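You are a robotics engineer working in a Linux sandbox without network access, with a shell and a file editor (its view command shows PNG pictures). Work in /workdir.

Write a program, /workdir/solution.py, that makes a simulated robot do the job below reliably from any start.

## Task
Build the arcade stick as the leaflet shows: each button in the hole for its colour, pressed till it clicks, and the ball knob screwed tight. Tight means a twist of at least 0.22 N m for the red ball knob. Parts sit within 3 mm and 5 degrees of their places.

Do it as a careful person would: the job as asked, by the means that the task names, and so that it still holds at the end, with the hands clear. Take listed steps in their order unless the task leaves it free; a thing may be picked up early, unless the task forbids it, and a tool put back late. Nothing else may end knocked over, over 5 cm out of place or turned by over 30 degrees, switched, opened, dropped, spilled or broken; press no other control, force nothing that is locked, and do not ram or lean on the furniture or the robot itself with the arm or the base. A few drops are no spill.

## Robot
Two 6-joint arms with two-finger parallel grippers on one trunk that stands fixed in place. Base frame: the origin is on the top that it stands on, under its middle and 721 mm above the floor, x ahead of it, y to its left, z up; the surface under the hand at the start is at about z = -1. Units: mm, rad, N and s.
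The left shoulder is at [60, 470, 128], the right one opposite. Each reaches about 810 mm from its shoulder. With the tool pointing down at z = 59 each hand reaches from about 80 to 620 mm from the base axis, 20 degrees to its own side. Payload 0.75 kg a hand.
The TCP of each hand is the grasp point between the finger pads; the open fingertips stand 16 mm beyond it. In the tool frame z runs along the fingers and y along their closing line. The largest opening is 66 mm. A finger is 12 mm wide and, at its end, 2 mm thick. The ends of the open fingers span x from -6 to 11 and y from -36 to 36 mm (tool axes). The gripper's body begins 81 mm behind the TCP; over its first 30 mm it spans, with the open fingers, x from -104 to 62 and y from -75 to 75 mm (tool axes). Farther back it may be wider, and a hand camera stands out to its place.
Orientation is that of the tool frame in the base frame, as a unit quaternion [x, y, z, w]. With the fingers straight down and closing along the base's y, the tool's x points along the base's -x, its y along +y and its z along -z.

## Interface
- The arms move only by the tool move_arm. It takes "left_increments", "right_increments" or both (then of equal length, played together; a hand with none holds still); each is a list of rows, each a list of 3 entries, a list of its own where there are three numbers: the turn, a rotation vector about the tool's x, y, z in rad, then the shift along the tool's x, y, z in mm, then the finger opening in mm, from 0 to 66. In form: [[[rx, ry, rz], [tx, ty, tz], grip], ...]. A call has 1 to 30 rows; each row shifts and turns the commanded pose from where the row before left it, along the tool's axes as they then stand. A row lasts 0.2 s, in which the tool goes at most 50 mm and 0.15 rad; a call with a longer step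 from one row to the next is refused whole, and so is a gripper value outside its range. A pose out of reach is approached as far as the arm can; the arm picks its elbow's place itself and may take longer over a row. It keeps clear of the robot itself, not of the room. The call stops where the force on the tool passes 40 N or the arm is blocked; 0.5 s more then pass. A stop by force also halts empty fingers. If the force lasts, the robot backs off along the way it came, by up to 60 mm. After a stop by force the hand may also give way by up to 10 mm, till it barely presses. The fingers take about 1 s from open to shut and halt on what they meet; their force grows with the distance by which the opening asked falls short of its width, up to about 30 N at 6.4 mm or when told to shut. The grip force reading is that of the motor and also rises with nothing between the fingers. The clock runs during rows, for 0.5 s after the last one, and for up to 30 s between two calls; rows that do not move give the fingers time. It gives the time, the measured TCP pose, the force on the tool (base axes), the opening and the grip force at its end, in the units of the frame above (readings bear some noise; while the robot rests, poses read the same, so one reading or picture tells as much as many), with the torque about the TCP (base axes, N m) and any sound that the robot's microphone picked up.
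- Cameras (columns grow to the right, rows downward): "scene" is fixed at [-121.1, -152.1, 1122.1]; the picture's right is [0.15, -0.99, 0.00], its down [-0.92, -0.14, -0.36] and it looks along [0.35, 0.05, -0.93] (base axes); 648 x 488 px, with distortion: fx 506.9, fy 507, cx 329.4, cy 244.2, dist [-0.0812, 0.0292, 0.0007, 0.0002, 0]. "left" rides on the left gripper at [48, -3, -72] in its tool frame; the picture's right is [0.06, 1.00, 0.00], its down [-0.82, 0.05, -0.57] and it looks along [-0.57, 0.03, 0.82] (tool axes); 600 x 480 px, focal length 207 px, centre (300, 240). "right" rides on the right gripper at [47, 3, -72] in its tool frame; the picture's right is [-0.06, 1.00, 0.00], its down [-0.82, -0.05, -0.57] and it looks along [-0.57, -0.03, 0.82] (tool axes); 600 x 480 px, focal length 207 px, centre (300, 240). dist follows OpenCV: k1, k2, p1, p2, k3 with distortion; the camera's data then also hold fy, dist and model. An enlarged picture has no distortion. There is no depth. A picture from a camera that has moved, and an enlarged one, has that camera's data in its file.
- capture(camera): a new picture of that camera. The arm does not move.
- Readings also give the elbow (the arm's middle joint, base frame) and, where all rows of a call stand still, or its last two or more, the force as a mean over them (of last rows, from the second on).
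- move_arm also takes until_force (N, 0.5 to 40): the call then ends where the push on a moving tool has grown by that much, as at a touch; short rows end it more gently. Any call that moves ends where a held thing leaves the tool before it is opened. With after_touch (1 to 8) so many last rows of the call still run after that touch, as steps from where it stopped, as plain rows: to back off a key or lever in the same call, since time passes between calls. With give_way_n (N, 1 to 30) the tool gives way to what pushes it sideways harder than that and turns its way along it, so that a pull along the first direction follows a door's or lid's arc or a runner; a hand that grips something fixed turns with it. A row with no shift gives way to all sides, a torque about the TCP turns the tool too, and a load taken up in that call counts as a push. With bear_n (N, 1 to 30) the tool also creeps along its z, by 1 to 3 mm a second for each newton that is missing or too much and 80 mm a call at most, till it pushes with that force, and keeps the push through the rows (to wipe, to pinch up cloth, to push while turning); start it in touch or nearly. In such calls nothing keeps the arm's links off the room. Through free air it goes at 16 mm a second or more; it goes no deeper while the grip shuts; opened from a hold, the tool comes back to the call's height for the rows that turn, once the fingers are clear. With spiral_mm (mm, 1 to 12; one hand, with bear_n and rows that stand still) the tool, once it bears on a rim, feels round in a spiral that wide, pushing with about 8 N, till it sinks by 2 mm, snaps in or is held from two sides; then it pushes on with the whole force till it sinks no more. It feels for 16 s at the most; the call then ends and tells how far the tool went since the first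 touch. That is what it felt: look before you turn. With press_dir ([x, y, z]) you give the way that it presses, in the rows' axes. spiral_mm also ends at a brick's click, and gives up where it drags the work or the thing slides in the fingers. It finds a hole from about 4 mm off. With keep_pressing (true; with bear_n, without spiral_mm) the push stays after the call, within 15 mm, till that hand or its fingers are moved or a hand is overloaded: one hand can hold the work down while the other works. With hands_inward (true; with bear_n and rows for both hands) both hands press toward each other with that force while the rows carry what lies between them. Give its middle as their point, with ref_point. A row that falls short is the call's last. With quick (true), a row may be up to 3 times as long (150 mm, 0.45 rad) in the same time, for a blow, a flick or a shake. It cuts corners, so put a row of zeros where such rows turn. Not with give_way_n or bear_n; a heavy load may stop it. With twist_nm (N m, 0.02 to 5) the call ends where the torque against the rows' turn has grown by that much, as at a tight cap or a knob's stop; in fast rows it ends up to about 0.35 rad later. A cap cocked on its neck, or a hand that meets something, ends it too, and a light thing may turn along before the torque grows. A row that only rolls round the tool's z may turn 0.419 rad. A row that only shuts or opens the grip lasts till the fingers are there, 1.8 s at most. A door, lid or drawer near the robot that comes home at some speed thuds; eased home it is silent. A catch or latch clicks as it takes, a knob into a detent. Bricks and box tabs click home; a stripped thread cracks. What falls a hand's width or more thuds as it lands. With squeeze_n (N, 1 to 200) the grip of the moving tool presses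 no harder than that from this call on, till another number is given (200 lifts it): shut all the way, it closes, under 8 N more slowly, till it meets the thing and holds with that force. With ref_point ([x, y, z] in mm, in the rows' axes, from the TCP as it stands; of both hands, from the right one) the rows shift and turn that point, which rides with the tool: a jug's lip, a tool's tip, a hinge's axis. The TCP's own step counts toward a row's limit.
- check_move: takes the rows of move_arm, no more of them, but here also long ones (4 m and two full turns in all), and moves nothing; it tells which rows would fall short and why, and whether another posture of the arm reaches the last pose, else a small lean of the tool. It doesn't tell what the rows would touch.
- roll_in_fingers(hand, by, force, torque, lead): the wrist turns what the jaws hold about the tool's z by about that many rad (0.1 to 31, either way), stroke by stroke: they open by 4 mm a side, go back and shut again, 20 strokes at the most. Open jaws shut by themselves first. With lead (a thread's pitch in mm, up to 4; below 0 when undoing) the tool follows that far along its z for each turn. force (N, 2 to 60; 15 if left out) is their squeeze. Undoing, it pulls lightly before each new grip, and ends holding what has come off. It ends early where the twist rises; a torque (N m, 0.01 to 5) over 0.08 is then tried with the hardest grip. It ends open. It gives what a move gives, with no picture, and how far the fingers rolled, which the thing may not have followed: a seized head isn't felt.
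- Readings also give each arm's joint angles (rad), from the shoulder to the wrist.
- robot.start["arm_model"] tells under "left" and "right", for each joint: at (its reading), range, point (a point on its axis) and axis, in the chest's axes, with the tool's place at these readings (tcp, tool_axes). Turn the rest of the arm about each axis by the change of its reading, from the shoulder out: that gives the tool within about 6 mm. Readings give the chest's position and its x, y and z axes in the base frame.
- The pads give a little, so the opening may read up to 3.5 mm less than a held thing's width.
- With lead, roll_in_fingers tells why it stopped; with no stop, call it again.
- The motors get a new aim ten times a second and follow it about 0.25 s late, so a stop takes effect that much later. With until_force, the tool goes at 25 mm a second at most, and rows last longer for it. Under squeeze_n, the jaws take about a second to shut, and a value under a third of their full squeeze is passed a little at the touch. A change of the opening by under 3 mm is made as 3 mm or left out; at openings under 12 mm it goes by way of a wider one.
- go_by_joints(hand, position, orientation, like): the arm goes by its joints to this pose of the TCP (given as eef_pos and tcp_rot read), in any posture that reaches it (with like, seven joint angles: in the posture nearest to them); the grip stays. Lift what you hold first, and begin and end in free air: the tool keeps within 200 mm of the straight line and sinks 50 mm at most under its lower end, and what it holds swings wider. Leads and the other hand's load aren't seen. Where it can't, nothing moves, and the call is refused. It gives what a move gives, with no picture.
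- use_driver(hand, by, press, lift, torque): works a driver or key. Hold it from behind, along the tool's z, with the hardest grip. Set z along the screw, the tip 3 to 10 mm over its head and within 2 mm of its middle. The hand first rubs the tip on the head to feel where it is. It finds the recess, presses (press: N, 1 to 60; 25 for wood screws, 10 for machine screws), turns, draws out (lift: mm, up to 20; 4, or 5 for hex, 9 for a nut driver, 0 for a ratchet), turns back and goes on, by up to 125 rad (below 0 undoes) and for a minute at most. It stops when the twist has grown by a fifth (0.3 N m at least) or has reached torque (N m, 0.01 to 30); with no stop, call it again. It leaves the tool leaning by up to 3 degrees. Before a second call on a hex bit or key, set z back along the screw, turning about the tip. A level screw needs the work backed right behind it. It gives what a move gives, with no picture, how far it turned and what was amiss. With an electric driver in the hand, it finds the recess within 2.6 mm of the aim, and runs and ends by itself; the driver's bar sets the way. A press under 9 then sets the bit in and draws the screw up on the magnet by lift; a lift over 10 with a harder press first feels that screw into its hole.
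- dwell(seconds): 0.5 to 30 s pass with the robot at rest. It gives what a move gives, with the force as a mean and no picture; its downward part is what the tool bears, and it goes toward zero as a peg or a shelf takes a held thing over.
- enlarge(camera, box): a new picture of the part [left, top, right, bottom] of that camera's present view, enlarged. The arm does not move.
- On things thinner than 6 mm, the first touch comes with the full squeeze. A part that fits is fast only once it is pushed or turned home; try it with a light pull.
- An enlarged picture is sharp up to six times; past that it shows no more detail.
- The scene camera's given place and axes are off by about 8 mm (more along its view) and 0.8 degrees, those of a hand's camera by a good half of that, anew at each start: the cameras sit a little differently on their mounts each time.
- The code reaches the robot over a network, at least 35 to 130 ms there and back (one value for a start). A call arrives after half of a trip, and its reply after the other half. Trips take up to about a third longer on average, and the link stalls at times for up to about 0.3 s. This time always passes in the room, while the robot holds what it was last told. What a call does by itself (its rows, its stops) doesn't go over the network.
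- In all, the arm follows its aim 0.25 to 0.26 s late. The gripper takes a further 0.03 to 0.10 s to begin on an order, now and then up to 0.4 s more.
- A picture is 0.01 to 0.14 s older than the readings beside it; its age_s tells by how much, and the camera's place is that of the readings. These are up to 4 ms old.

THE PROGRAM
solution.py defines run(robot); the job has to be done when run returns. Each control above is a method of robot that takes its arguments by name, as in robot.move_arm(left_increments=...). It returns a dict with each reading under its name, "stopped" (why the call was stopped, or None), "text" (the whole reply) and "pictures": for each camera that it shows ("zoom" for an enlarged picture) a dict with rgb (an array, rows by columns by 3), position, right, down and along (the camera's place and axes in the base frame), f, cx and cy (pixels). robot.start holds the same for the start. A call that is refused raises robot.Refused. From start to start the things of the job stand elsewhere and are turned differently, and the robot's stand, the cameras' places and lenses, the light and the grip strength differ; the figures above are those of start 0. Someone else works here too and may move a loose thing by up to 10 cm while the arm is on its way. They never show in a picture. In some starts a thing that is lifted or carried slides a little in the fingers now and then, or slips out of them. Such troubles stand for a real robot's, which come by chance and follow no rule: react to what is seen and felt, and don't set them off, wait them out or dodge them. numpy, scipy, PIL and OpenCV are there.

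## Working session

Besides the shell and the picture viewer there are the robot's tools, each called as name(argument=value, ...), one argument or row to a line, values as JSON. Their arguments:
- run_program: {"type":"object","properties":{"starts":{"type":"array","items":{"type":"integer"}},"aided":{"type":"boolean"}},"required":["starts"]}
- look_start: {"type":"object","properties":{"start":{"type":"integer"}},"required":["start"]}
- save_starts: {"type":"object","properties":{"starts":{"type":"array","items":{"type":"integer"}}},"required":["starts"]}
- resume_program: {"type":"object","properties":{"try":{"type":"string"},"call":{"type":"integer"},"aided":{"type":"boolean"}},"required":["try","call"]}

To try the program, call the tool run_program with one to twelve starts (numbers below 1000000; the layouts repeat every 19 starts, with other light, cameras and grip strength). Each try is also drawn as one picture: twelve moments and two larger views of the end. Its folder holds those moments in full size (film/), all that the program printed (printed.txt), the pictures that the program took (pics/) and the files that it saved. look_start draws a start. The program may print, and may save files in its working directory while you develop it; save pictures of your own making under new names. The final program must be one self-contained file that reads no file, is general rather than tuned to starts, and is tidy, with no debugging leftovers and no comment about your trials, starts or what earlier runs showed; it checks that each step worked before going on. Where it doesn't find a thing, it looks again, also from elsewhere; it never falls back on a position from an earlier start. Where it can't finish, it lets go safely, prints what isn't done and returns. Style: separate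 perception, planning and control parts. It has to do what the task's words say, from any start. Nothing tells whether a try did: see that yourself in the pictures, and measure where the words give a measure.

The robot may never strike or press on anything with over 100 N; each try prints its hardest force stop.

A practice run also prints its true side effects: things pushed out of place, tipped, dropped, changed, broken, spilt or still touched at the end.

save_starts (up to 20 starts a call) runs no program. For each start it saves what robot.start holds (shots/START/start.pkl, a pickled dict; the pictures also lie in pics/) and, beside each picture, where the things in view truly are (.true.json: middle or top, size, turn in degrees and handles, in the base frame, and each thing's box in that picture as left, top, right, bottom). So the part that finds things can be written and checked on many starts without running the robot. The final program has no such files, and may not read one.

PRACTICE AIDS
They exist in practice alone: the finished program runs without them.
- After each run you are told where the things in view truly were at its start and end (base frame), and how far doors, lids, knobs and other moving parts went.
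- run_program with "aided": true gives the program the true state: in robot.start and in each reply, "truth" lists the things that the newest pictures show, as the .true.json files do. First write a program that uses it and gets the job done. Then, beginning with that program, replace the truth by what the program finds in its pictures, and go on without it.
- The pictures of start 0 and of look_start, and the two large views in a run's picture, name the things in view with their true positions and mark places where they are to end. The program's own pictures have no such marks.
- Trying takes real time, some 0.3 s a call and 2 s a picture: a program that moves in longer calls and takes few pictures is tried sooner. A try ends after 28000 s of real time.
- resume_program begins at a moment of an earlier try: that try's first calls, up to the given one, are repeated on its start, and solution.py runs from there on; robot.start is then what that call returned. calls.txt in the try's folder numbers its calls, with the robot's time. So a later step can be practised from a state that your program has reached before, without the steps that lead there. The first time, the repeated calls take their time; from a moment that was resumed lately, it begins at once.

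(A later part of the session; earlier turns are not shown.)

```bash
cd /workdir/dev; cat src/30_plan.py src/40_control.py
```

```text
# ======================================================================================
# Planning
# ======================================================================================

HOVER = 32.0            # a hand looks at a part from this far over its grip
CARRY_CLEARANCE = 16.0  # room left under a travelling hand or its load
STANDS = [((0, 0), 60, 700), ((60, 470), 75, 160), ((60, -470), 75, 160)]


@dataclass
class Grip:
    """How a hand takes or holds a part: the tool's heading and its lean against the part."""

    heading: float
    lean: float
    cost: float = 0.0


def column(centre, radius, low, high):
    """Points on an upright cylinder."""
    heights = np.linspace(low, high, int((high - low) / max(6, radius / 3)) + 2)
    return RoundShape([(radius, z) for z in heights], DARK).hull() + (*centre[:2], 0)


def surface_points(item):
    if item.kind.role != "rest":
        return item.hull()
    grid = itertools.product(np.linspace(-0.5, 0.5, 29), np.linspace(-0.5, 0.5, 5), (0, 1))
    return carry(item.pose, np.array(list(grid)) * item.kind.shape.size)


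def obstacles(scene, without=None):
    """What a hand must keep clear of, as one cloud of points for each thing."""
    scale, plate = scene.scale, scene.case[2, 3]
    grid = itertools.product(np.linspace(-1, 1, 49), np.linspace(-1, 1, 35), (0,))
    clouds = [carry(scene.case, np.array(list(grid)) * (*PLATE_HALF, 0) * scale)]
    for place, height in [(SHAFT, SHAFT_HEIGHT)] + [(pin, PIN_HEIGHT) for pin in PINS]:
        clouds.append(column(carry(scene.case, np.r_[place, 0] * scale), 4.5, plate,
                             plate + height * scale))
    return clouds + [surface_points(item) for item in scene.loose + scene.assembled()
                     if item is not without]


def room_round_hand(points, tool, opening):
    """About how far the nearest of the points is from the hand."""
    x, y, z = carry(inverse(tool), points).T
    up, out = FINGERTIP[2] - z, abs(y) - opening / 2
    finger = np.max([-up, -out, (out - 1.9 - 0.44 * up) * 0.9, x - 8.7 - 0.2 * up,
                     (-1.1 - 0.38 * up - x) * 0.93, up - 100], axis=0)
    knuckle = np.max([42 - up, -out, out - 42, x - 22, -40 - x, up - 100], axis=0)
    body = np.max([97 - up, abs(y) - 78, x - 62, -104 - x, up - 220], axis=0)
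    camera = np.max([72 - up, abs(y) - 28, x - 85, 20 - x, up - 140], axis=0)
    return min(finger.min(), knuckle.min(), body.min(), camera.min())


def crowding(clouds, tool, opening):
    """A cost that grows as the hand, here or on its way down, gets near things."""
    rooms = np.array([min(room_round_hand(cloud, raised(tool, height), opening) for height in (0, 25))
                      for cloud in clouds])
    stands = np.array([room_round_hand(column(centre, radius, 0, height), tool, WIDEST)
                       for centre, radius, height in STANDS])
    return (np.sum(np.exp(-np.maximum(rooms, -4) / 2.5)) * 6
            + np.sum(np.exp(-np.maximum(stands, -40) / 10)) * 6)


def radial_heading(arm, point):
    return bearing(point - arm.chain.shoulder)


def reaches(arm, pose):
    """Whether the arm gets there with its elbow still bent and its wrist off the stops."""
    radial = radial_heading(arm, pose[:3, 3])
    roll = wrapped(bearing(np.cross(pose[:3, 1], UP)) - radial)
    joints = arm.joints_for(pose, np.array([-radial, 0.3, 1.4, 0, 1.4, roll]))
    return joints is not None and 0.42 < joints[2] < 2.9 and joints[4] > 0.35 and abs(joints[5]) < 2.4


def hold_for(kind, lean):
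    """A part's pose in the tool frame when it is gripped as planned."""
    depth = max(kind.waist - kind.tips - 4.9 * abs(np.sin(lean)), 1.0) / np.cos(lean)
    along = 0.0 if kind.role == "ball" else FINGERTIP[0] - 0.1 * depth
    return (frame((along, 0, FINGERTIP[2] - depth))
            @ inverse(pointing_down(kind.waist * UP, 0, lean)))


def tool_for(position, heading, hold):
    """The tool's pose at which a held part stands upright at a position."""
    return frame(position, heading * UP) @ inverse(hold)


def headings_for(arm, kind, pose):
    if kind.role == "rest":
        return wrapped(bearing(pose[:, 0]) + np.array([0, np.pi]))
    return radial_heading(arm, pose[:3, 3]) + np.radians(np.arange(-120, 121, 10))


def best_grip(arm, kind, pose, hold, clouds, margin, rise, liked):
    """The heading at which a hand best holds an upright part at a pose, with its cost, or None.

    The fingers open by margin beyond the part, and the hand has to reach rise mm over it.
    """
    options = []
    for heading in headings_for(arm, kind, pose):
        tool = tool_for(pose[:3, 3], heading, hold)
        if reaches(arm, tool) and reaches(arm, raised(tool, rise)):
            cost = crowding(clouds, tool, 2 * kind.shape.radius + margin)
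            options.append((cost + 0.7 * wrapped(heading - liked) ** 2, heading))
    return min(options, default=None)


def pick_heading(arm, scene, item, lean):
    """The heading for taking an upright part, or None; the hand's bulk is kept off the far edge."""
    liked = (radial_heading(arm, item.middle) - 2 * arm.outward * np.pi / 2) / 3
    best = best_grip(arm, item.kind, item.pose, hold_for(item.kind, lean), obstacles(scene, item),
                     14, HOVER, liked)
    return best[1] if best and best[0] < 25 else None


def place_heading(arm, scene, kind, pose, hold, rise):
    best = best_grip(arm, kind, pose, hold, obstacles(scene), 8, rise,
                     radial_heading(arm, pose[:3, 3]))


def fitting_heading(arm, scene, step, hold):
    return place_heading(arm, scene, step.kind, scene.place_of(step, step.seat + 1), hold,
                         step.entry - step.seat + 18)


def plan_direct(arms, scene, item, step, leans):
    """An arm and a grip that take the item straight to its place, or None."""
    for lean, arm in itertools.product(leans, arms):
        heading = pick_heading(arm, scene, item, lean)
        if heading is not None and fitting_heading(arm, scene, step,
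                                                   hold_for(item.kind, lean)) is not None:
            return arm, Grip(heading, lean)
    return None


def free_spot(arms, scene, item):
    """A bare place on the plate for putting an item down within reach of the arms."""
    things = np.vstack(obstacles(scene, item)[1:] + scene.openings())[:, :2]

    def cost(spot):
        room = norm(things - spot[:2], axis=1).min() - item.kind.shape.radius
        stretch = max(norm((spot - arm.chain.shoulder)[:2]) for arm in arms)
        return max(stretch, 500) / 40 + 30 * np.exp(-room / 8)

    places = itertools.product(np.arange(-115, 116, 10), np.arange(-72, 73, 8), (0,))
    return frame(min(carry(scene.case, np.array(list(places)) * scene.scale), key=cost))


def looking_at(arm, target, distance, heading, lean=0.0, ahead=0.12):
    """A tool pose whose camera has the target the angle ahead off the tool's axis."""
    tool = pointing_down((0, 0, 0), heading, lean)
    tool = tool @ frame(-arm.mount[:3, 3] - distance * np.array([-np.sin(ahead), 0, np.cos(ahead)]))
    axis = unit(np.cross(target - arm.chain.shoulder, UP))
    poses = [frame(target, swing * axis) @ tool for swing in np.arange(0, 1, 0.08)]
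    return next((pose for pose in poses if reaches(arm, raised(pose, 15))), None)


def within_reach(arm, pose):
    """The pose, drawn in toward the shoulder as far as it must be."""
    inward = unit((arm.chain.shoulder - pose[:3, 3]) * (1, 1, 0))
    poses = [frame(inward * pull) @ pose for pull in range(0, 200, 4)]
    return next((near for near in poses if reaches(arm, near)), pose)


def route(arm, scene, goal, load=None):
    """Waypoints to a goal that take the hand and its load over whatever is on the way."""
    start = arm.pose
    lowest = carry(start, FINGERTIP)[2] - 3
    width = 55.0
    if load:
        lowest = min(lowest, load.hull()[:, 2].min())
        width = max(width, norm((load.hull() - start[:3, 3])[:, :2], axis=1).max() + 15)
    points = np.vstack(obstacles(scene))
    way, offsets = (goal - start)[:2, 3], points[:, :2] - start[:2, 3]
    shares = np.clip(offsets @ way / (way @ way + 1e-9), 0, 1)
    near = norm(offsets - shares[:, None] * way, axis=1) < width
    top = points[near, 2].max(initial=scene.board + 36 * scene.scale)
    height = top + CARRY_CLEARANCE + start[2, 3] - lowest
    return [within_reach(arm, at_height(pose, height)) for pose in (start, goal)
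            if pose[2, 3] < height - 2] + [goal]


# ======================================================================================
# Control
# ======================================================================================

class Setback(Exception):
    """A step did not work; it may be tried again."""


class Arm:
    """One arm with its gripper and camera, moved in calibrated coordinates.

    Each joint trails its command by a band that depends on the way it last turned. The arm
    keeps track of the command, learns these bands and leads the joints by them.
    """

    STIFFNESS = np.array([300.0, 380.0, 800.0, 130.0, 130.0, 60.0])  # N m per rad

    def __init__(self, robot, side):
        self.robot, self.side = robot, side
        self.outward = 1 if side == "left" else -1
        self.chain = Chain(robot.start["arm_model"][side], np.round(robot.start["chest position"]))
        self.offsets = np.zeros(6)
        self.balance = np.full(3, 4.0)
        self.command = self.chain.tool
        self.grip = min(WIDEST, robot.start[side + "_opening"])
        self.play_band = np.array([[-3, -27, -16, -1.5, -4.5, -4.5], [3, 2, 1.5, 1.5, 6, 4.5]]) / 1000
        self.sounds = ""
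        self.load = None
        self._read(robot.start)
        picture = robot.start["pictures"][side]
        self.mount = inverse(self.chain.tool) @ camera_pose(picture)
        self.lens = np.array([picture["f"], picture["cx"], picture["cy"]])

    def _read(self, reply):
        self.reply = reply
        joints = np.array(reply[self.side + "_joint angles"])[Chain.JOINTS]
        tool, jacobian = self.chain.solve(joints)
        self.joints = joints + np.linalg.pinv(jacobian[:3]) @ (reply[self.side + "_eef_pos"]
                                                               - tool[:3, 3])
        self.opening = reply[self.side + "_opening"]
        self.sounds += " ".join(str(value) for key, value in reply.items() if "sound" in key)
        self.force = np.array(reply.get(self.side + "_mean force", reply[self.side + "_force"]))

    @property
    def pose(self):
        return self.chain.pose_at(self.joints + self.offsets)

    @property
    def lead(self):
        """How far each joint's command is ahead of the joint."""
        commanded = self.chain.joints_for(self.command, self.joints)
        return np.zeros(6) if commanded is None else commanded - self.joints

    def bands(self, joints):
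        """The leads at which the joints turn back and on; the shoulder's grow with its load."""
        return self.play_band - np.outer((0.023, 0.006), np.eye(6)[1]) * np.sin(joints[1])

    def joints_for(self, pose, guess=None):
        joints = self.chain.joints_for(pose, (self.joints if guess is None else guess) + self.offsets)
        return None if joints is None else joints - self.offsets

    def look(self, box=None, fingers=False):
        """A new picture, enlarged if a box is given; the fingers are masked unless wanted."""
        if box is None:
            picture = self.robot.capture(camera=self.side)["pictures"][self.side]
        else:
            picture = self.robot.enlarge(camera=self.side, box=box)["pictures"]["zoom"]
        view = View(picture, self.pose @ self.mount, self.joints, self.opening, self.balance)
        if not fingers:
            for outline in finger_outlines(self.opening):
                view.hide(carry(self.pose, outline), convex=False)
        return view

    def look_closely(self, points, margin):
        """An enlarged picture that shows the points with so many mm round them."""
        local = carry(inverse(self.pose @ self.mount), points)
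        pixels = self.lens[1:] + self.lens[0] * local[:, :2] / np.maximum(local[:, 2:], 20)
        size = np.ptp(pixels, axis=0) + 2 * margin * self.lens[0] / local[:, 2].mean()
        half = np.clip(max(size / (600, 480)), 0.25, 0.9) * np.array([300, 240])
        middle = np.clip((pixels.min(0) + pixels.max(0)) / 2, half, (600, 480) - half)
        return self.look(np.r_[middle - half, middle + half].round().astype(int).tolist())

    def play(self, commands, pause=0, **options):
        """Sends commanded poses as rows; tells whether they ran without a stop."""
        poses = [self.command]
        for goal in commands:
            start, step = poses[-1], six(inverse(poses[-1]) @ goal)
            count = int(max(norm(step[:3]) / 48, norm(step[3:]) / 0.145)) + 1
            poses += [between(start, goal, (k + 1) / count) for k in range(count)]
        poses += poses[-1:] * pause
        for first in range(0, len(poses) - 1, 30):
            batch = poses[first:first + 31]
            steps = [six(inverse(a) @ b) for a, b in zip(batch, batch[1:])]
            rows = [[step[3:].round(7).tolist(), step[:3].round(5).tolist(), float(self.grip)]
                    for step in steps]
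            self._read(self.robot.move_arm(**{self.side + "_increments": rows}, **options))
            self.command = batch[-1]
            if self.reply["stopped"]:
                return False
        return True

    def move(self, *goals, step=36.0, pause=0, grip=None, learn=True):
        """Goes through the goals on straight lines, by at most step mm a row."""
        start, joints, lead = self.pose, self.joints, self.lead
        commands, run = [self.command], np.zeros(6)
        for goal in goals:
            way = six(inverse(start) @ goal)
            count = int(max(norm(way[:3]) / step, norm(way[3:]) / 0.12)) + 1
            for k in range(count):
                following = self.joints_for(between(start, goal, (k + 1) / count), joints)
                if following is None:
                    raise Setback(f"a pose is out of the {self.side} arm's reach")
                turn, joints, bands = following - joints, following, self.bands(following)
                run = np.where(run * turn > 0, run + turn, turn)
                lead = np.clip(lead + turn / 0.002 * (bands[1] - bands[0]), *bands)
                commands.append(self.chain.pose_at(joints + lead))
            start = goal
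        # The motors take up no step of under a millimetre, so a short one gets a run-up
        # from inside the shoulder's band.
        if norm(commands[-1][:3, 3] - commands[-2][:3, 3]) < 2.5:
            commands.insert(-1, raised(commands[-1], 3 * np.sign(lead[1] - bands[:, 1].mean())))
        self.grip = self.grip if grip is None else float(np.clip(grip, 0, WIDEST))
        if not self.play(commands[1:], pause):
            self.rebase()
            raise Setback(f"the {self.side} arm was stopped on its way")
        if learn:
            short = np.clip(joints - self.joints, -0.005, 0.005)
            self.play_band += 0.08 * short * np.array([run < -0.01, run > 0.01])

    def settle(self, goal, point=FINGERTIP, sideways=0.5, upward=1.5, tries=5):
        """Corrects the hand till a point of the tool is near its place at the goal."""
        for _ in range(tries):
            miss = carry(self.pose, point) - carry(goal, point)
            if norm(miss[:2]) < sideways and abs(miss[2]) < upward:
                return
            self.move(goal)

    def push(self, force):
        """Changes the command so that a hand in touch bears straight down with about this force."""
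        jacobian = self.chain.solve(self.joints)[1]
        missing = self.force - force * UP
        lever = self.pose[:3, :3] @ FINGERTIP
        torques = jacobian.T @ np.r_[missing, np.cross(lever, missing)] / 1000
        goal = self.chain.pose_at(self.joints + self.lead + torques / self.STIFFNESS)
        self.play([between(self.command, goal, share) for share in (0.5, 1)], pause=2)

    def relax(self):
        """Takes the load off the motors, so that the hand rests where it is."""
        if self.reply["stopped"]:
            self.rebase()
        else:
            self.play([self.chain.pose_at(self.joints + self.bands(self.joints).mean(0))])

    def open_to(self, opening, **options):
        self.grip = float(np.clip(opening, 0, WIDEST))
        self.play([], pause=2, **options)

    def rebase(self):
        """Sets the command anew where the arm stands, after calls that leave it unknown."""
        pose = self.chain.pose_at(self.joints + self.bands(self.joints).mean(0))
        self._read(self.robot.go_by_joints(
            hand=self.side, position=pose[:3, 3].tolist(),
            orientation=Rotation.from_matrix(pose[:3, :3]).as_quat().tolist(),
            like=list(self.reply[self.side + "_joint angles"])))
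        self.command = pose

    def roll(self, **options):
        self._read(self.robot.roll_in_fingers(hand=self.side, **options))
        self.grip = min(self.opening, WIDEST)
        return self.reply
```

```bash
cd /workdir/dev; cat src/50_job.py dbg.py off.py
```

```text
# ======================================================================================
# The job
# ======================================================================================

@dataclass
class Load:
    """A part in a hand, with its pose in the tool frame."""

    kind: Kind
    hold: np.ndarray


class Job:
    """Looks, takes and fits, one step of the leaflet after the other."""

    def __init__(self, robot):
        self.arms = {side: Arm(robot, side) for side in ("left", "right")}
        self.scene = None
        self.steps = []
        self.kinds = []

    # ---------------------------------------------------------------- getting ready

    def prepare(self):
        for arm in self.arms.values():
            arm.rebase()
        found = {}
        for arm in (self.arms["right"], self.arms["left"]):
            self.make_way_for(arm)
            found[arm] = self.calibrate(arm)
        self.join_frames(found)
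        self.steps = leaflet(self.scene.scale)
        self.kinds = list(dict.fromkeys(step.kind for step in self.steps))

    def park(self, arm):
        goal = pointing_down((250, arm.outward * 380, 210), -arm.outward * 0.6)
        if norm((arm.pose - goal)[:3, 3]) > 30:
            arm.move(within_reach(arm, at_height(arm.pose, max(arm.pose[2, 3], 170))), goal)

    def make_way_for(self, arm):
        for other in self.arms.values():
            if other is not arm:
                self.park(other)

    def calibrate(self, arm):
        """Finds the camera's mount from the fingers, then the joints' errors from the case."""
        for x, y in ((280, 0), (370, 0), (200, 0), (280, 100), (280, -100)):
            arm.move(looking_at(arm, np.array([x, y, CASE_HEIGHT]), 280, 0))
            views = []
            for opening in (8, 36, 64):
                arm.open_to(opening)
                views.append(arm.look([120, 130, 480, 418], fingers=True))
            fingers = fit_fingers(views, arm.mount)
            if fingers.support < 0.6:
                continue
            arm.mount = inverse(fingers.pose)
            sightings = self.sight_case(arm)
            if len(sightings) < 6:
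                continue
            result = calibrate(arm.chain, fingers, sightings)
            if np.median(result.misfit) < 3:
                arm.offsets, arm.mount = result.offsets, result.mount
                return result
        raise Setback("the case was not found")

    def sight_case(self, arm):
        """Looks at the case from where the hand is and from seven other postures."""
        sightings, case, stay = [], None, 0
        for posture in (None, (290, 0, 0.45), (210, -0.9, 0.25), (200, 0, 0), (330, 0.2, 0.7),
                        (190, 0, 0.45), (200, 1.05, 0.25), (190, 1.7, -0.1)):
            if posture:
                distance, turn, lean = posture
                middle = np.r_[case[:2, 3], CASE_HEIGHT]
                goal = looking_at(arm, middle, distance,
                                  radial_heading(arm, middle) + arm.outward * turn, lean)
                if goal is None:
                    continue
                arm.move(at_height(goal, max(goal[2, 3], 150)), pause=1)
            view = arm.look()
            fit = find_case_freely(view)
            if fit is None and case is None:
                break
            if fit:
                stay += case is not None and apart(case, fit.pose) > 28
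                if case is None:
                    arm.balance = arm.balance * plate_balance(view, fit.pose)
                case = fit.pose
                sightings.append((view.joints, inverse(view.pose) @ case, stay))
        return sightings

    def join_frames(self, found):
        """Turns each arm's frame about its waist so that both have the case at one place."""
        swings = [np.cross(arm.chain.axes[0], result.case[:3, 3] - arm.chain.shoulder)[:2]
                  for arm, result in found.items()]
        first, second = (result.case for result in found.values())
        turns = np.linalg.solve(np.c_[swings[0], -swings[1]], (second - first)[:2, 3])
        for arm, turn in zip(found, turns):
            arm.offsets[0] += turn
        waist = frame(arm.chain.shoulder)
        case = waist @ frame(turn=arm.chain.axes[0] * turn) @ inverse(waist) @ second
        self.scene = Scene(at_height(case, (first + second)[2, 3] / 2),
                           np.mean([result.scale for result in found.values()]))

    # ---------------------------------------------------------------- looking

    def travel(self, arm, goal, **options):
        self.make_way_for(arm)
        load = arm.load and Item(arm.load.kind, arm.pose @ arm.load.hold)
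        arm.move(*route(arm, self.scene, goal, load), **options)

    def survey(self, arm, place, distance=310, kinds=None, fallen=False):
        """Looks down on a place and notes the loose parts there."""
        goal = looking_at(arm, np.array([*place, self.scene.board]), distance,
                          -arm.outward * 1.5, ahead=0.08)
        if goal is None:
            return
        self.travel(arm, goal, grip=WIDEST, pause=1)
        view = arm.look([100, 0, 500, 320])
        self.scene.loose = distinct(self.scene.loose
                                    + find_parts(view, self.scene, kinds or self.kinds, fallen))

    def find(self, kind):
        """A loose part of this kind; looks for one if none is known."""
        home = self.arms[kind.side]
        for places in ((), ((290, 230), (290, 360)), ((290, 60), (420, 280), (170, 280))):
            for x, y in places:
                self.survey(home, (x, home.outward * y))
            items = [item for item in self.scene.loose if item.kind is kind]
            if items:
                return max(items, key=lambda item: item.merit - abs(item.pose[1, 3]) / 500)
        raise Setback(f"no {kind.name} was found")

    def recheck(self, arm, item, margin):
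        """Looks at a loose part from close by and notes where it is."""
        seen = refit_loose(arm.look_closely(item.hull(), margin), self.scene, item)
        if seen.merit < 0.55:
            self.scene.loose.remove(item)
            raise Setback(f"the {item.kind.name} is not where it was")
        item.pose, item.merit = seen.pose, seen.merit

    def check_load(self, arm):
        """Looks at the part in the hand and notes how it sits."""
        load = arm.load
        self.feel_load(arm)
        view = arm.look_closely(carry(arm.pose @ load.hold, load.kind.shape.hull()), 12)
        seen = refit_held(view, load.kind, arm.pose, load.hold)
        if seen.merit > 0.5:
            load.hold = inverse(arm.pose) @ seen.pose

    def feel_load(self, arm):
        kind = arm.load.kind
        if arm.opening < 2 * kind.shape.radius - 9:
            arm.load = None
            raise Setback(f"the {kind.name} is not in the fingers")

    def check_case(self, arm, step):
        """Looks at the case near a step's place; tells whether it is about where it was."""
        view = arm.look()
        if arm.load:
            view.hide(carry(arm.pose @ arm.load.hold, arm.load.kind.shape.hull()))
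        fit = refit_case(view, self.scene, self.scene.case)
        if fit:
            place = frame((*step.place, 0))
            self.scene.case = frame((fit.pose @ place)[:3, 3],
                                    bearing(fit.pose[:, 0]) * UP) @ inverse(place)
        return fit is not None

    def find_case(self, arm):
        """Looks for the case after it has been moved."""
        middle = self.scene.case[:3, 3]
        for shift in ((0, 0), (90, 0), (-70, 0), (0, 100), (0, -100)):
            goal = looking_at(arm, middle + (*shift, 0), 320, -arm.outward * 0.2, ahead=0.04)
            if goal is None:
                continue
            self.travel(arm, goal, pause=1)
            view = arm.look()
            if arm.load:
                view.hide(carry(arm.pose @ arm.load.hold, arm.load.kind.shape.hull()))
            fit = find_case_again(view, self.scene)
            if fit:
                self.scene.case = frame(fit.pose[:3, 3], bearing(fit.pose[:, 0]) * UP)
                return
        raise Setback("the case was not found")

    # ---------------------------------------------------------------- taking

    def take(self, arm, item, grip):
        kind, hold = item.kind, hold_for(item.kind, grip.lean)

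        def tool():
            heading = grip.heading
            if kind.role == "rest":
                heading += wrapped(2 * (bearing(item.pose[:, 0]) - heading)) / 2
            return tool_for(item.pose[:3, 3], heading, hold)

        self.travel(arm, raised(tool(), HOVER), grip=2 * kind.shape.radius + 14, pause=1)
        self.recheck(arm, item, 20)
        arm.move(raised(tool(), 10), raised(tool(), 1), step=10, pause=1)
        self.recheck(arm, item, 10)
        arm.settle(raised(tool(), 0.7), sideways=1.0, upward=1.0)
        arm.open_to(0)
        arm.load = Load(kind, inverse(arm.pose) @ tool() @ hold)
        arm.load.hold[1, 3] = 0
        self.scene.loose.remove(item)
        arm.move(raised(tool(), HOVER), step=12)
        self.check_load(arm)

    def let_go(self, arm, rise=HOVER):
        kind = arm.load.kind
        arm.relax()
        arm.open_to(2 * kind.shape.radius + 7)
        arm.load = None
        arm.move(raised(arm.pose, 14), within_reach(arm, raised(arm.pose, rise)), step=14)

    def put_down(self, arm, spot):
        load = arm.load
        heading = place_heading(arm, self.scene, load.kind, spot, load.hold, 20)
        if heading is None:
            raise Setback("no place to put the part down")
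        self.travel(arm, raised(tool_for(spot[:3, 3], heading, load.hold), 16), pause=1)
        self.check_load(arm)
        arm.move(raised(tool_for(spot[:3, 3], heading, load.hold), -2), step=6, learn=False)
        self.scene.loose.append(Item(load.kind, frame((*(arm.pose @ load.hold)[:2, 3], spot[2, 3]),
                                                      heading * UP)))
        self.let_go(arm)

    def fetch(self, step):
        """Gets the step's part into a hand that reaches its place."""
        for _ in range(3):
            item = self.find(step.kind)
            arms = sorted(self.arms.values(), key=lambda arm: norm(arm.chain.shoulder - item.middle))
            staged = self.scene.over_plate(item.middle)
            plan = plan_direct(arms, self.scene, item, step, (0, 0.2, 0.35, 0.5) if staged else (0, 0.2))
            if plan:
                self.take(plan[0], item, plan[1])
                return plan[0]
            spot = free_spot(arms, self.scene, item)
            self.take(arms[0], item, Grip(pick_heading(arms[0], self.scene, item, 0), 0))
            self.put_down(arms[0], spot)
        raise Setback("out of reach")

    # ---------------------------------------------------------------- fitting

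    def offer(self, arm, step):
        """Brings the held part just over its place; gives the tool's pose at a height of its foot."""
        load = arm.load
        for _ in range(3):
            heading = fitting_heading(arm, self.scene, step, load.hold)
            if heading is None:
                raise Setback("out of reach")

            def tool(height):
                place, turned = self.scene.place_of(step, height), heading
                if load.kind.role == "rest":
                    turned += wrapped(2 * (bearing(place[:, 0]) - heading)) / 2
                return tool_for(place[:3, 3], turned, load.hold)

            aside = 0 if load.kind.role != "button" else 24
            ahead = frame(aside * np.array([np.cos(heading), np.sin(heading), 0]))
            self.travel(arm, within_reach(arm, ahead @ tool(step.entry + (22 if aside else 14))), pause=1)
            self.check_load(arm)
            if self.check_case(arm, step):
                return tool
            self.find_case(arm)
        raise Setback("the case was not found")

    def depth(self, arm):
        """The height of the held part's foot over the plate."""
        return (arm.pose @ arm.load.hold - self.scene.case)[2, 3]

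    def enter(self, arm, step):
        for _ in range(4):
            tool = self.offer(arm, step)
            arm.move(tool(step.entry + 15), step=12)
            arm.move(tool(step.entry + 4), step=6)
            arm.settle(tool(step.entry + 3.5), arm.load.hold[:3, 3], upward=2)
            if step.kind.role == "ball":
                return tool
            arm.move(tool(step.entry - 8), step=3, learn=False)
            if self.depth(arm) < step.entry - 4.5:
                return tool
        raise Setback("does not go in")

    def fit(self, step):
        arm = self.fetch(step)
        tool = self.enter(arm, step)
        role = step.kind.role
        arm.sounds = ""
        if role == "button":
            arm.move(tool(step.seat), step=4, learn=False)
            for force in (10, 17, 24, 30, 33):
                if "click" in arm.sounds or arm.reply["stopped"]:
                    break
                arm.push(force)
            self.let_go(arm)
        elif role == "rest":
            arm.move(tool(step.seat - 2), step=4, learn=False)
            arm.push(12)
            self.let_go(arm)
        elif role in ("washer", "sleeve"):
            arm.move(tool(26), step=4, learn=False)
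            arm.move(tool(6), step=6, learn=False)
            self.let_go(arm, 55)
        else:
            raise SystemExit
        self.scene.fitted.append(step)

    def work(self):
        for step in self.steps:
            for attempt in range(4):
                if step in self.scene.fitted:
                    break
                try:
                    self.fit(step)
                except Setback as setback:
                    print(f"{step.kind.name}: {setback}")
                    if any(arm.load for arm in self.arms.values()):
                        return


def run(robot):
    job = Job(robot)
    job.prepare()
    job.work()


# ---------------------------------------------------------------- development only
import pickle as _pickle, time as _time, traceback as _tb
np.set_printoptions(precision=2, suppress=True, linewidth=220)
_OUT = [None]; _LOG = [None]
def D(*a):
    print(f'[{len(_LOG[0].calls)-1:4d} {_LOG[0].t:6.1f}]' if _LOG[0] else '', *a, file=_OUT[0], flush=True)
class _Log:
    def __init__(s, robot): s._r = robot; s.start = robot.start; s.Refused = robot.Refused; s.calls = [('start', {}, s.slim(robot.start))]; s.t = 0; s.views = {}; s.notes = []
    def slim(s, r):
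        r = dict(r); r['pictures'] = {k: {a: b for a, b in v.items() if a != 'rgb'} for k, v in r.get('pictures', {}).items()}; return r
    def __getattr__(s, n):
        def f(**kw):
            r = getattr(s._r, n)(**kw); s.calls.append((n, kw, s.slim(r))); s.t = r.get('time_s', s.t); return r
        return f
    def save(s): _pickle.dump((s.calls, s.views, s.notes), open('log.pkl', 'wb'))
_look = Arm.look
def _look2(self, *a, **k):
    v = _look(self, *a, **k); v.id = len(_LOG[0].calls) - 1
    _LOG[0].views[v.id] = dict(side=self.side, pose=v.pose, joints=v.joints, opening=v.opening, balance=self.balance, tool=self.pose); return v
Arm.look = _look2

import functools as _ft, io as _io, os as _os
def _hook(owner, name, after=None, before=None):
    g = globals(); f = g[name] if owner is None else getattr(owner, name)
    @_ft.wraps(f)
    def w(*a, **k):
        if before: before(*a, **k)
        r = f(*a, **k)
        if after:
            try: after(r, *a, **k)
            except Exception: D('HOOK', name, _tb.format_exc()[-300:])
        return r
    g.__setitem__(name, w) if owner is None else setattr(owner, name, w)
def _r(x, n=1): return np.round(np.asarray(x, float), n).tolist()
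def _note(*a): _LOG[0].notes.append(a)
_JOB = [None]; _STEP = [None]
def _rel(a):
    j, st = _JOB[0], _STEP[0]
    if j is None or st is None: return ''
    P = carry(a.pose, a.load.hold[:3, 3] if a.load else FINGERTIP) - j.scene.place_of(st, 0)[:3, 3]
    return ('foot ' if a.load else 'tip ') + str(_r(P)) if norm(P[:2]) < 40 else ''
def _snd(a): return {k: v for k, v in a.reply.items() if not k.startswith(('left', 'right', 'chest', 'text', 'pict', 'time', 'truth', 'arm_model')) and v} or ''
class _P(_pickle.Pickler):
    def persistent_id(s, o):
        if o is _LOG[0]: return 'robot'
        if isinstance(o, type) and globals().get(o.__name__) is o and o.__module__ == __name__: return o.__name__
class _U(_pickle.Unpickler):
    def persistent_load(s, p): return _LOG[0] if p == 'robot' else globals()[p]
_BASE = [0]
def _ckpt(job, step):
    _JOB[0], _STEP[0] = job, step; n = _BASE[0] + len(_LOG[0].calls) - 1
    with open(f'ck{n}.pkl', 'wb') as f: _P(f).dump(job)
    D('=== STEP', job.steps.index(step), step.kind.name, 'ck', n); _LOG[0].save()
_hook(Job, 'fit', before=_ckpt)
_hook(Setback, '__init__', before=lambda s, *a: D('SETBACK', *a))
_hook(None, 'fit_fingers', lambda r, v, m: D('fingers', r.shown, r.matched, _r(six(m @ r.pose) * [1, 1, 1, 1e3, 1e3, 1e3])))
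_hook(None, 'find_case_freely', lambda r, v: r or D('NO CASE', v.id))
_hook(None, 'calibrate', lambda k, c, f, S: (D('cal', _r(k.offsets * 1e3), _r(six(k.case), 2), round(k.scale, 4), _r(k.misfit), [int(s[2]) for s in S]), _note('cal', vars(k), S, vars(f))))
_hook(Job, 'prepare', lambda r, j: D('scene', _r(six(j.scene.case), 2), j.scene.scale, [_r(a.offsets[0] * 1e3) for a in j.arms.values()]))
_hook(None, 'find_parts', lambda r, v, sc, *a, **k: (D('parts', v.id, [(i.kind.name.replace(' button', ''), *_r(i.pose[:3, 3], 0), _r(i.merit, 2), *(['FALLEN'] * int(tilt(i.pose) > .3))) for i in r]), _note('parts', v.id, [(i.kind.name, i.pose, i.merit) for i in r], sc.scale, sc.case, len(sc.fitted))))
_hook(None, 'refit_loose', lambda r, v, sc, i: (D('loose', v.id, _r(r.merit, 2), 'd', _r((r.pose - i.pose)[:3, 3]), 'over board', _r(r.pose[2, 3] - sc.board)), _note('loose', v.id, [(i.kind.name, r.pose, r.merit)], sc.scale, sc.case, i.pose)))
def _held(r, v, k, tool, hold):
    h = inverse(tool) @ r.pose; D('held', v.id, _r(r.merit, 2), 'waist', _r(carry(h, k.waist * UP)), 'tilt', _r(np.degrees(h[:2, 2])), 'open', v.opening); _note('held', v.id, [(k.name, r.pose, r.merit)], _JOB[0].scene.scale, tool, hold)
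_hook(None, 'refit_held', _held)
_hook(None, 'refit_case', lambda r, v, sc, g, *a: (D('case', v.id, r and (int(r.shown), r.matched, _r(six(inverse(g) @ r.pose) * [1, 1, 1, 1e3, 1e3, 1e3]))), _note('case', v.id, r.pose if r else g, sc.scale, len(sc.fitted), g)))
_hook(Job, 'take', before=lambda j, a, i, g: D('take', a.side, _r(i.pose[:3, 3]), 'heading', _r(np.degrees(g.heading)), 'lean', _r(g.lean, 2)))
_hook(Arm, 'move', lambda r, a, *g, **k: _JOB[0] and D('  move', a.side[0], _r(a.pose[:3, 3], 0), 'err', _r((a.pose - g[-1])[:3, 3]), 'F', _r(a.force, 0), _rel(a), _snd(a)))
_hook(Arm, 'push', lambda r, a, f, *b, **k: D('  push', f, 'F', _r(a.force), _rel(a), _snd(a)))
_hook(Arm, 'relax', lambda r, a: D('  relax F', _r(a.force), _rel(a), _snd(a)))
_hook(Arm, 'open_to', lambda r, a, o, **k: _JOB[0] and D('  open', _r(o), a.opening, a.reply[a.side + '_grasp_force'], _rel(a), _snd(a)))
_hook(Arm, 'roll', lambda r, a, **k: D('  roll', k, _rel(a), [l for l in r['text'].split('\n') if not l.startswith(('left', 'right', 'chest', 'time', 'truth'))], _snd(a)))
_run = run
def run(robot):
    _OUT[0] = open('out.txt', 'w'); r = _LOG[0] = _Log(robot); t = _time.time()
    try:
        if robot.start['time_s'] > 0 and 'RESUME' in globals():
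            _BASE[0] = RESUME[1]; job = _JOB[0] = _U(open(f'/workdir/runs/{RESUME[0]}/ck{RESUME[1]}.pkl', 'rb')).load()
            globals().get('resumed', Job.work)(job)
        else: _run(r)
    except SystemExit: pass
    except Exception: D(_tb.format_exc()); print(_tb.format_exc()[-700:])
    finally: r.save(); print('calls', len(r.calls), 'sim', r.t, 'real', round(_time.time() - t), 'cpu', round(_time.process_time()))
from lib import *
import lib,pickle,glob,json,plot,sys,os
np.set_printoptions(precision=2,suppress=True,linewidth=200)
class Run:
    def __init__(s,name):
        s.dir=glob.glob(f'/workdir/runs/{name}')[0];s.calls,s.meta,s.notes=pickle.load(open(s.dir+'/log.pkl','rb'))
        fs=sorted(glob.glob(s.dir+'/pics/*.png'),key=lambda f:int(os.path.basename(f).split('_')[0]))
        ids=[i for i,c in enumerate(s.calls) if c[0] in('capture','enlarge')]
        s.files=dict(zip(ids[::-1],fs[::-1]));s.truth=s.calls[0][2].get('truth')
    def view(s,i,fingers=False):
        p=dict(next(iter(s.calls[i][2]['pictures'].values())));p['rgb']=cv2.imread(s.files[i])[...,::-1];m=s.meta[i]
        v=View(p,m['pose'],m['joints'],m['opening'],m['balance']);v.bgr=p['rgb'][...,::-1].copy();v.id=i;v.side=m['side'];v.tool=m['tool']
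        if not fingers:
            for o in finger_outlines(v.opening): v.hide(carry(m['tool'],o),convex=False)
        return v
def draw(v,items=(),crop=None,size=None,label=''):
    im=v.bgr;o=np.zeros(2);k=1
    if crop is not None:
        c=v.pixels(np.array(crop[0],float));h=crop[1]*v.focal/carry(inverse(v.pose),crop[0])[2];k=size/2/h;o=c-h
        im=cv2.warpAffine(im,np.array([[k,0,-o[0]*k],[0,k,-o[1]*k]]),(size,size),flags=cv2.INTER_CUBIC)
    im=im.copy()
    for (shape,pose),col in zip(items,[(255,0,255),(255,255,0),(0,255,0)]*20):
        e=shape.edges(carry(inverse(pose),v.pose[:3,3]),v)
        for p in (v.pixels(carry(pose,e.points))-o)*k:
            if abs(p).max()<5000: cv2.circle(im,tuple((p*16).astype(int).tolist()),10,col,-1,cv2.LINE_AA,4)
    cv2.putText(im,f'{v.id} {label}',(3,14),0,.45,(0,255,255),1,cv2.LINE_AA);return im
```

run_program(
  starts=[18],
  aided=true,
)

```text
start 18: the program ran to its end; ended at 715 s after 569 calls; force stops 1, the hardest at 40 N; side effects: stick ball is still touched; picture: runs/014_start18/film.png
truly, at the start (base frame, mm): arcade stick case middle [213.0, -23.0, 40.0], turned -95.0 degrees; wrist rest middle [254.0, 273.0, 11.0], turned -77.0 degrees; dust washer middle [196.0, 210.0, 12.0], turned -77.0 degrees; shaft sleeve middle [184.0, 261.0, 17.0], turned -77.0 degrees; small white button middle [107.0, 214.0, 19.0], turned -77.0 degrees; small black button middle [86.0, 303.0, 19.0], turned -77.0 degrees; small black button middle [117.0, 170.0, 19.0], turned -77.0 degrees; small white button middle [96.0, 259.0, 19.0], turned -77.0 degrees; large red button middle [305.0, -392.0, 19.0], turned -77.0 degrees; large yellow button middle [207.0, -295.0, 19.0], turned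 -77.0 degrees; large blue button middle [363.0, -318.0, 19.0], turned -77.0 degrees; large green button middle [234.0, -409.0, 19.0], turned -77.0 degrees; large blue button middle [278.0, -278.0, 19.0], turned -77.0 degrees; large green button middle [349.0, -261.0, 19.0], turned -77.0 degrees; large red button middle [220.0, -352.0, 19.0], turned -77.0 degrees; large yellow button middle [291.0, -335.0, 19.0], turned -77.0 degrees
truly, at the end (base frame, mm): arcade stick case middle [213.0, -24.0, 40.0], turned -95.0 degrees; dust washer middle [220.0, 64.0, 43.0], turned -10.0 degrees; shaft sleeve middle [220.0, 64.0, 59.0], turned -51.0 degrees; small white button middle [275.0, -132.0, 38.0], turned -24.0 degrees; small black button middle [278.0, -94.0, 38.0], turned 8.0 degrees; small black button middle [281.0, -56.0, 38.0], turned -122.0 degrees; small white button middle [284.0, -18.0, 38.0], turned -58.0 degrees; large red button middle [191.0, -85.0, 38.0], turned -94.0 degrees; large yellow button middle [182.0, -124.0, 39.0], turned -106.0 degrees; large blue button middle [186.0, -4.0, 38.0], turned -111.0 degrees; large green button middle [194.0, -45.0, 38.0], turned -82.0 degrees; large blue button middle [232.0, -88.0, 38.0], turned -72.0 degrees; large green button middle [223.0, -127.0, 38.0], turned -77.0 degrees; large red button middle [228.0, -8.0, 38.0], turned -64.0 degrees; large yellow button middle [236.0, -48.0, 38.0], turned -69.0 degrees; red ball knob middle [219.0, 64.0, 103.0], turned -88.0 degrees
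large yellow button: the large yellow button is not where it was
large yellow button: the large yellow button is not where it was
wrist rest: no wrist rest was found
wrist rest: no wrist rest was found
wrist rest: no wrist rest was found
wrist rest: no wrist rest was found
calls 570 sim 715.3 real 912 cpu 89
```

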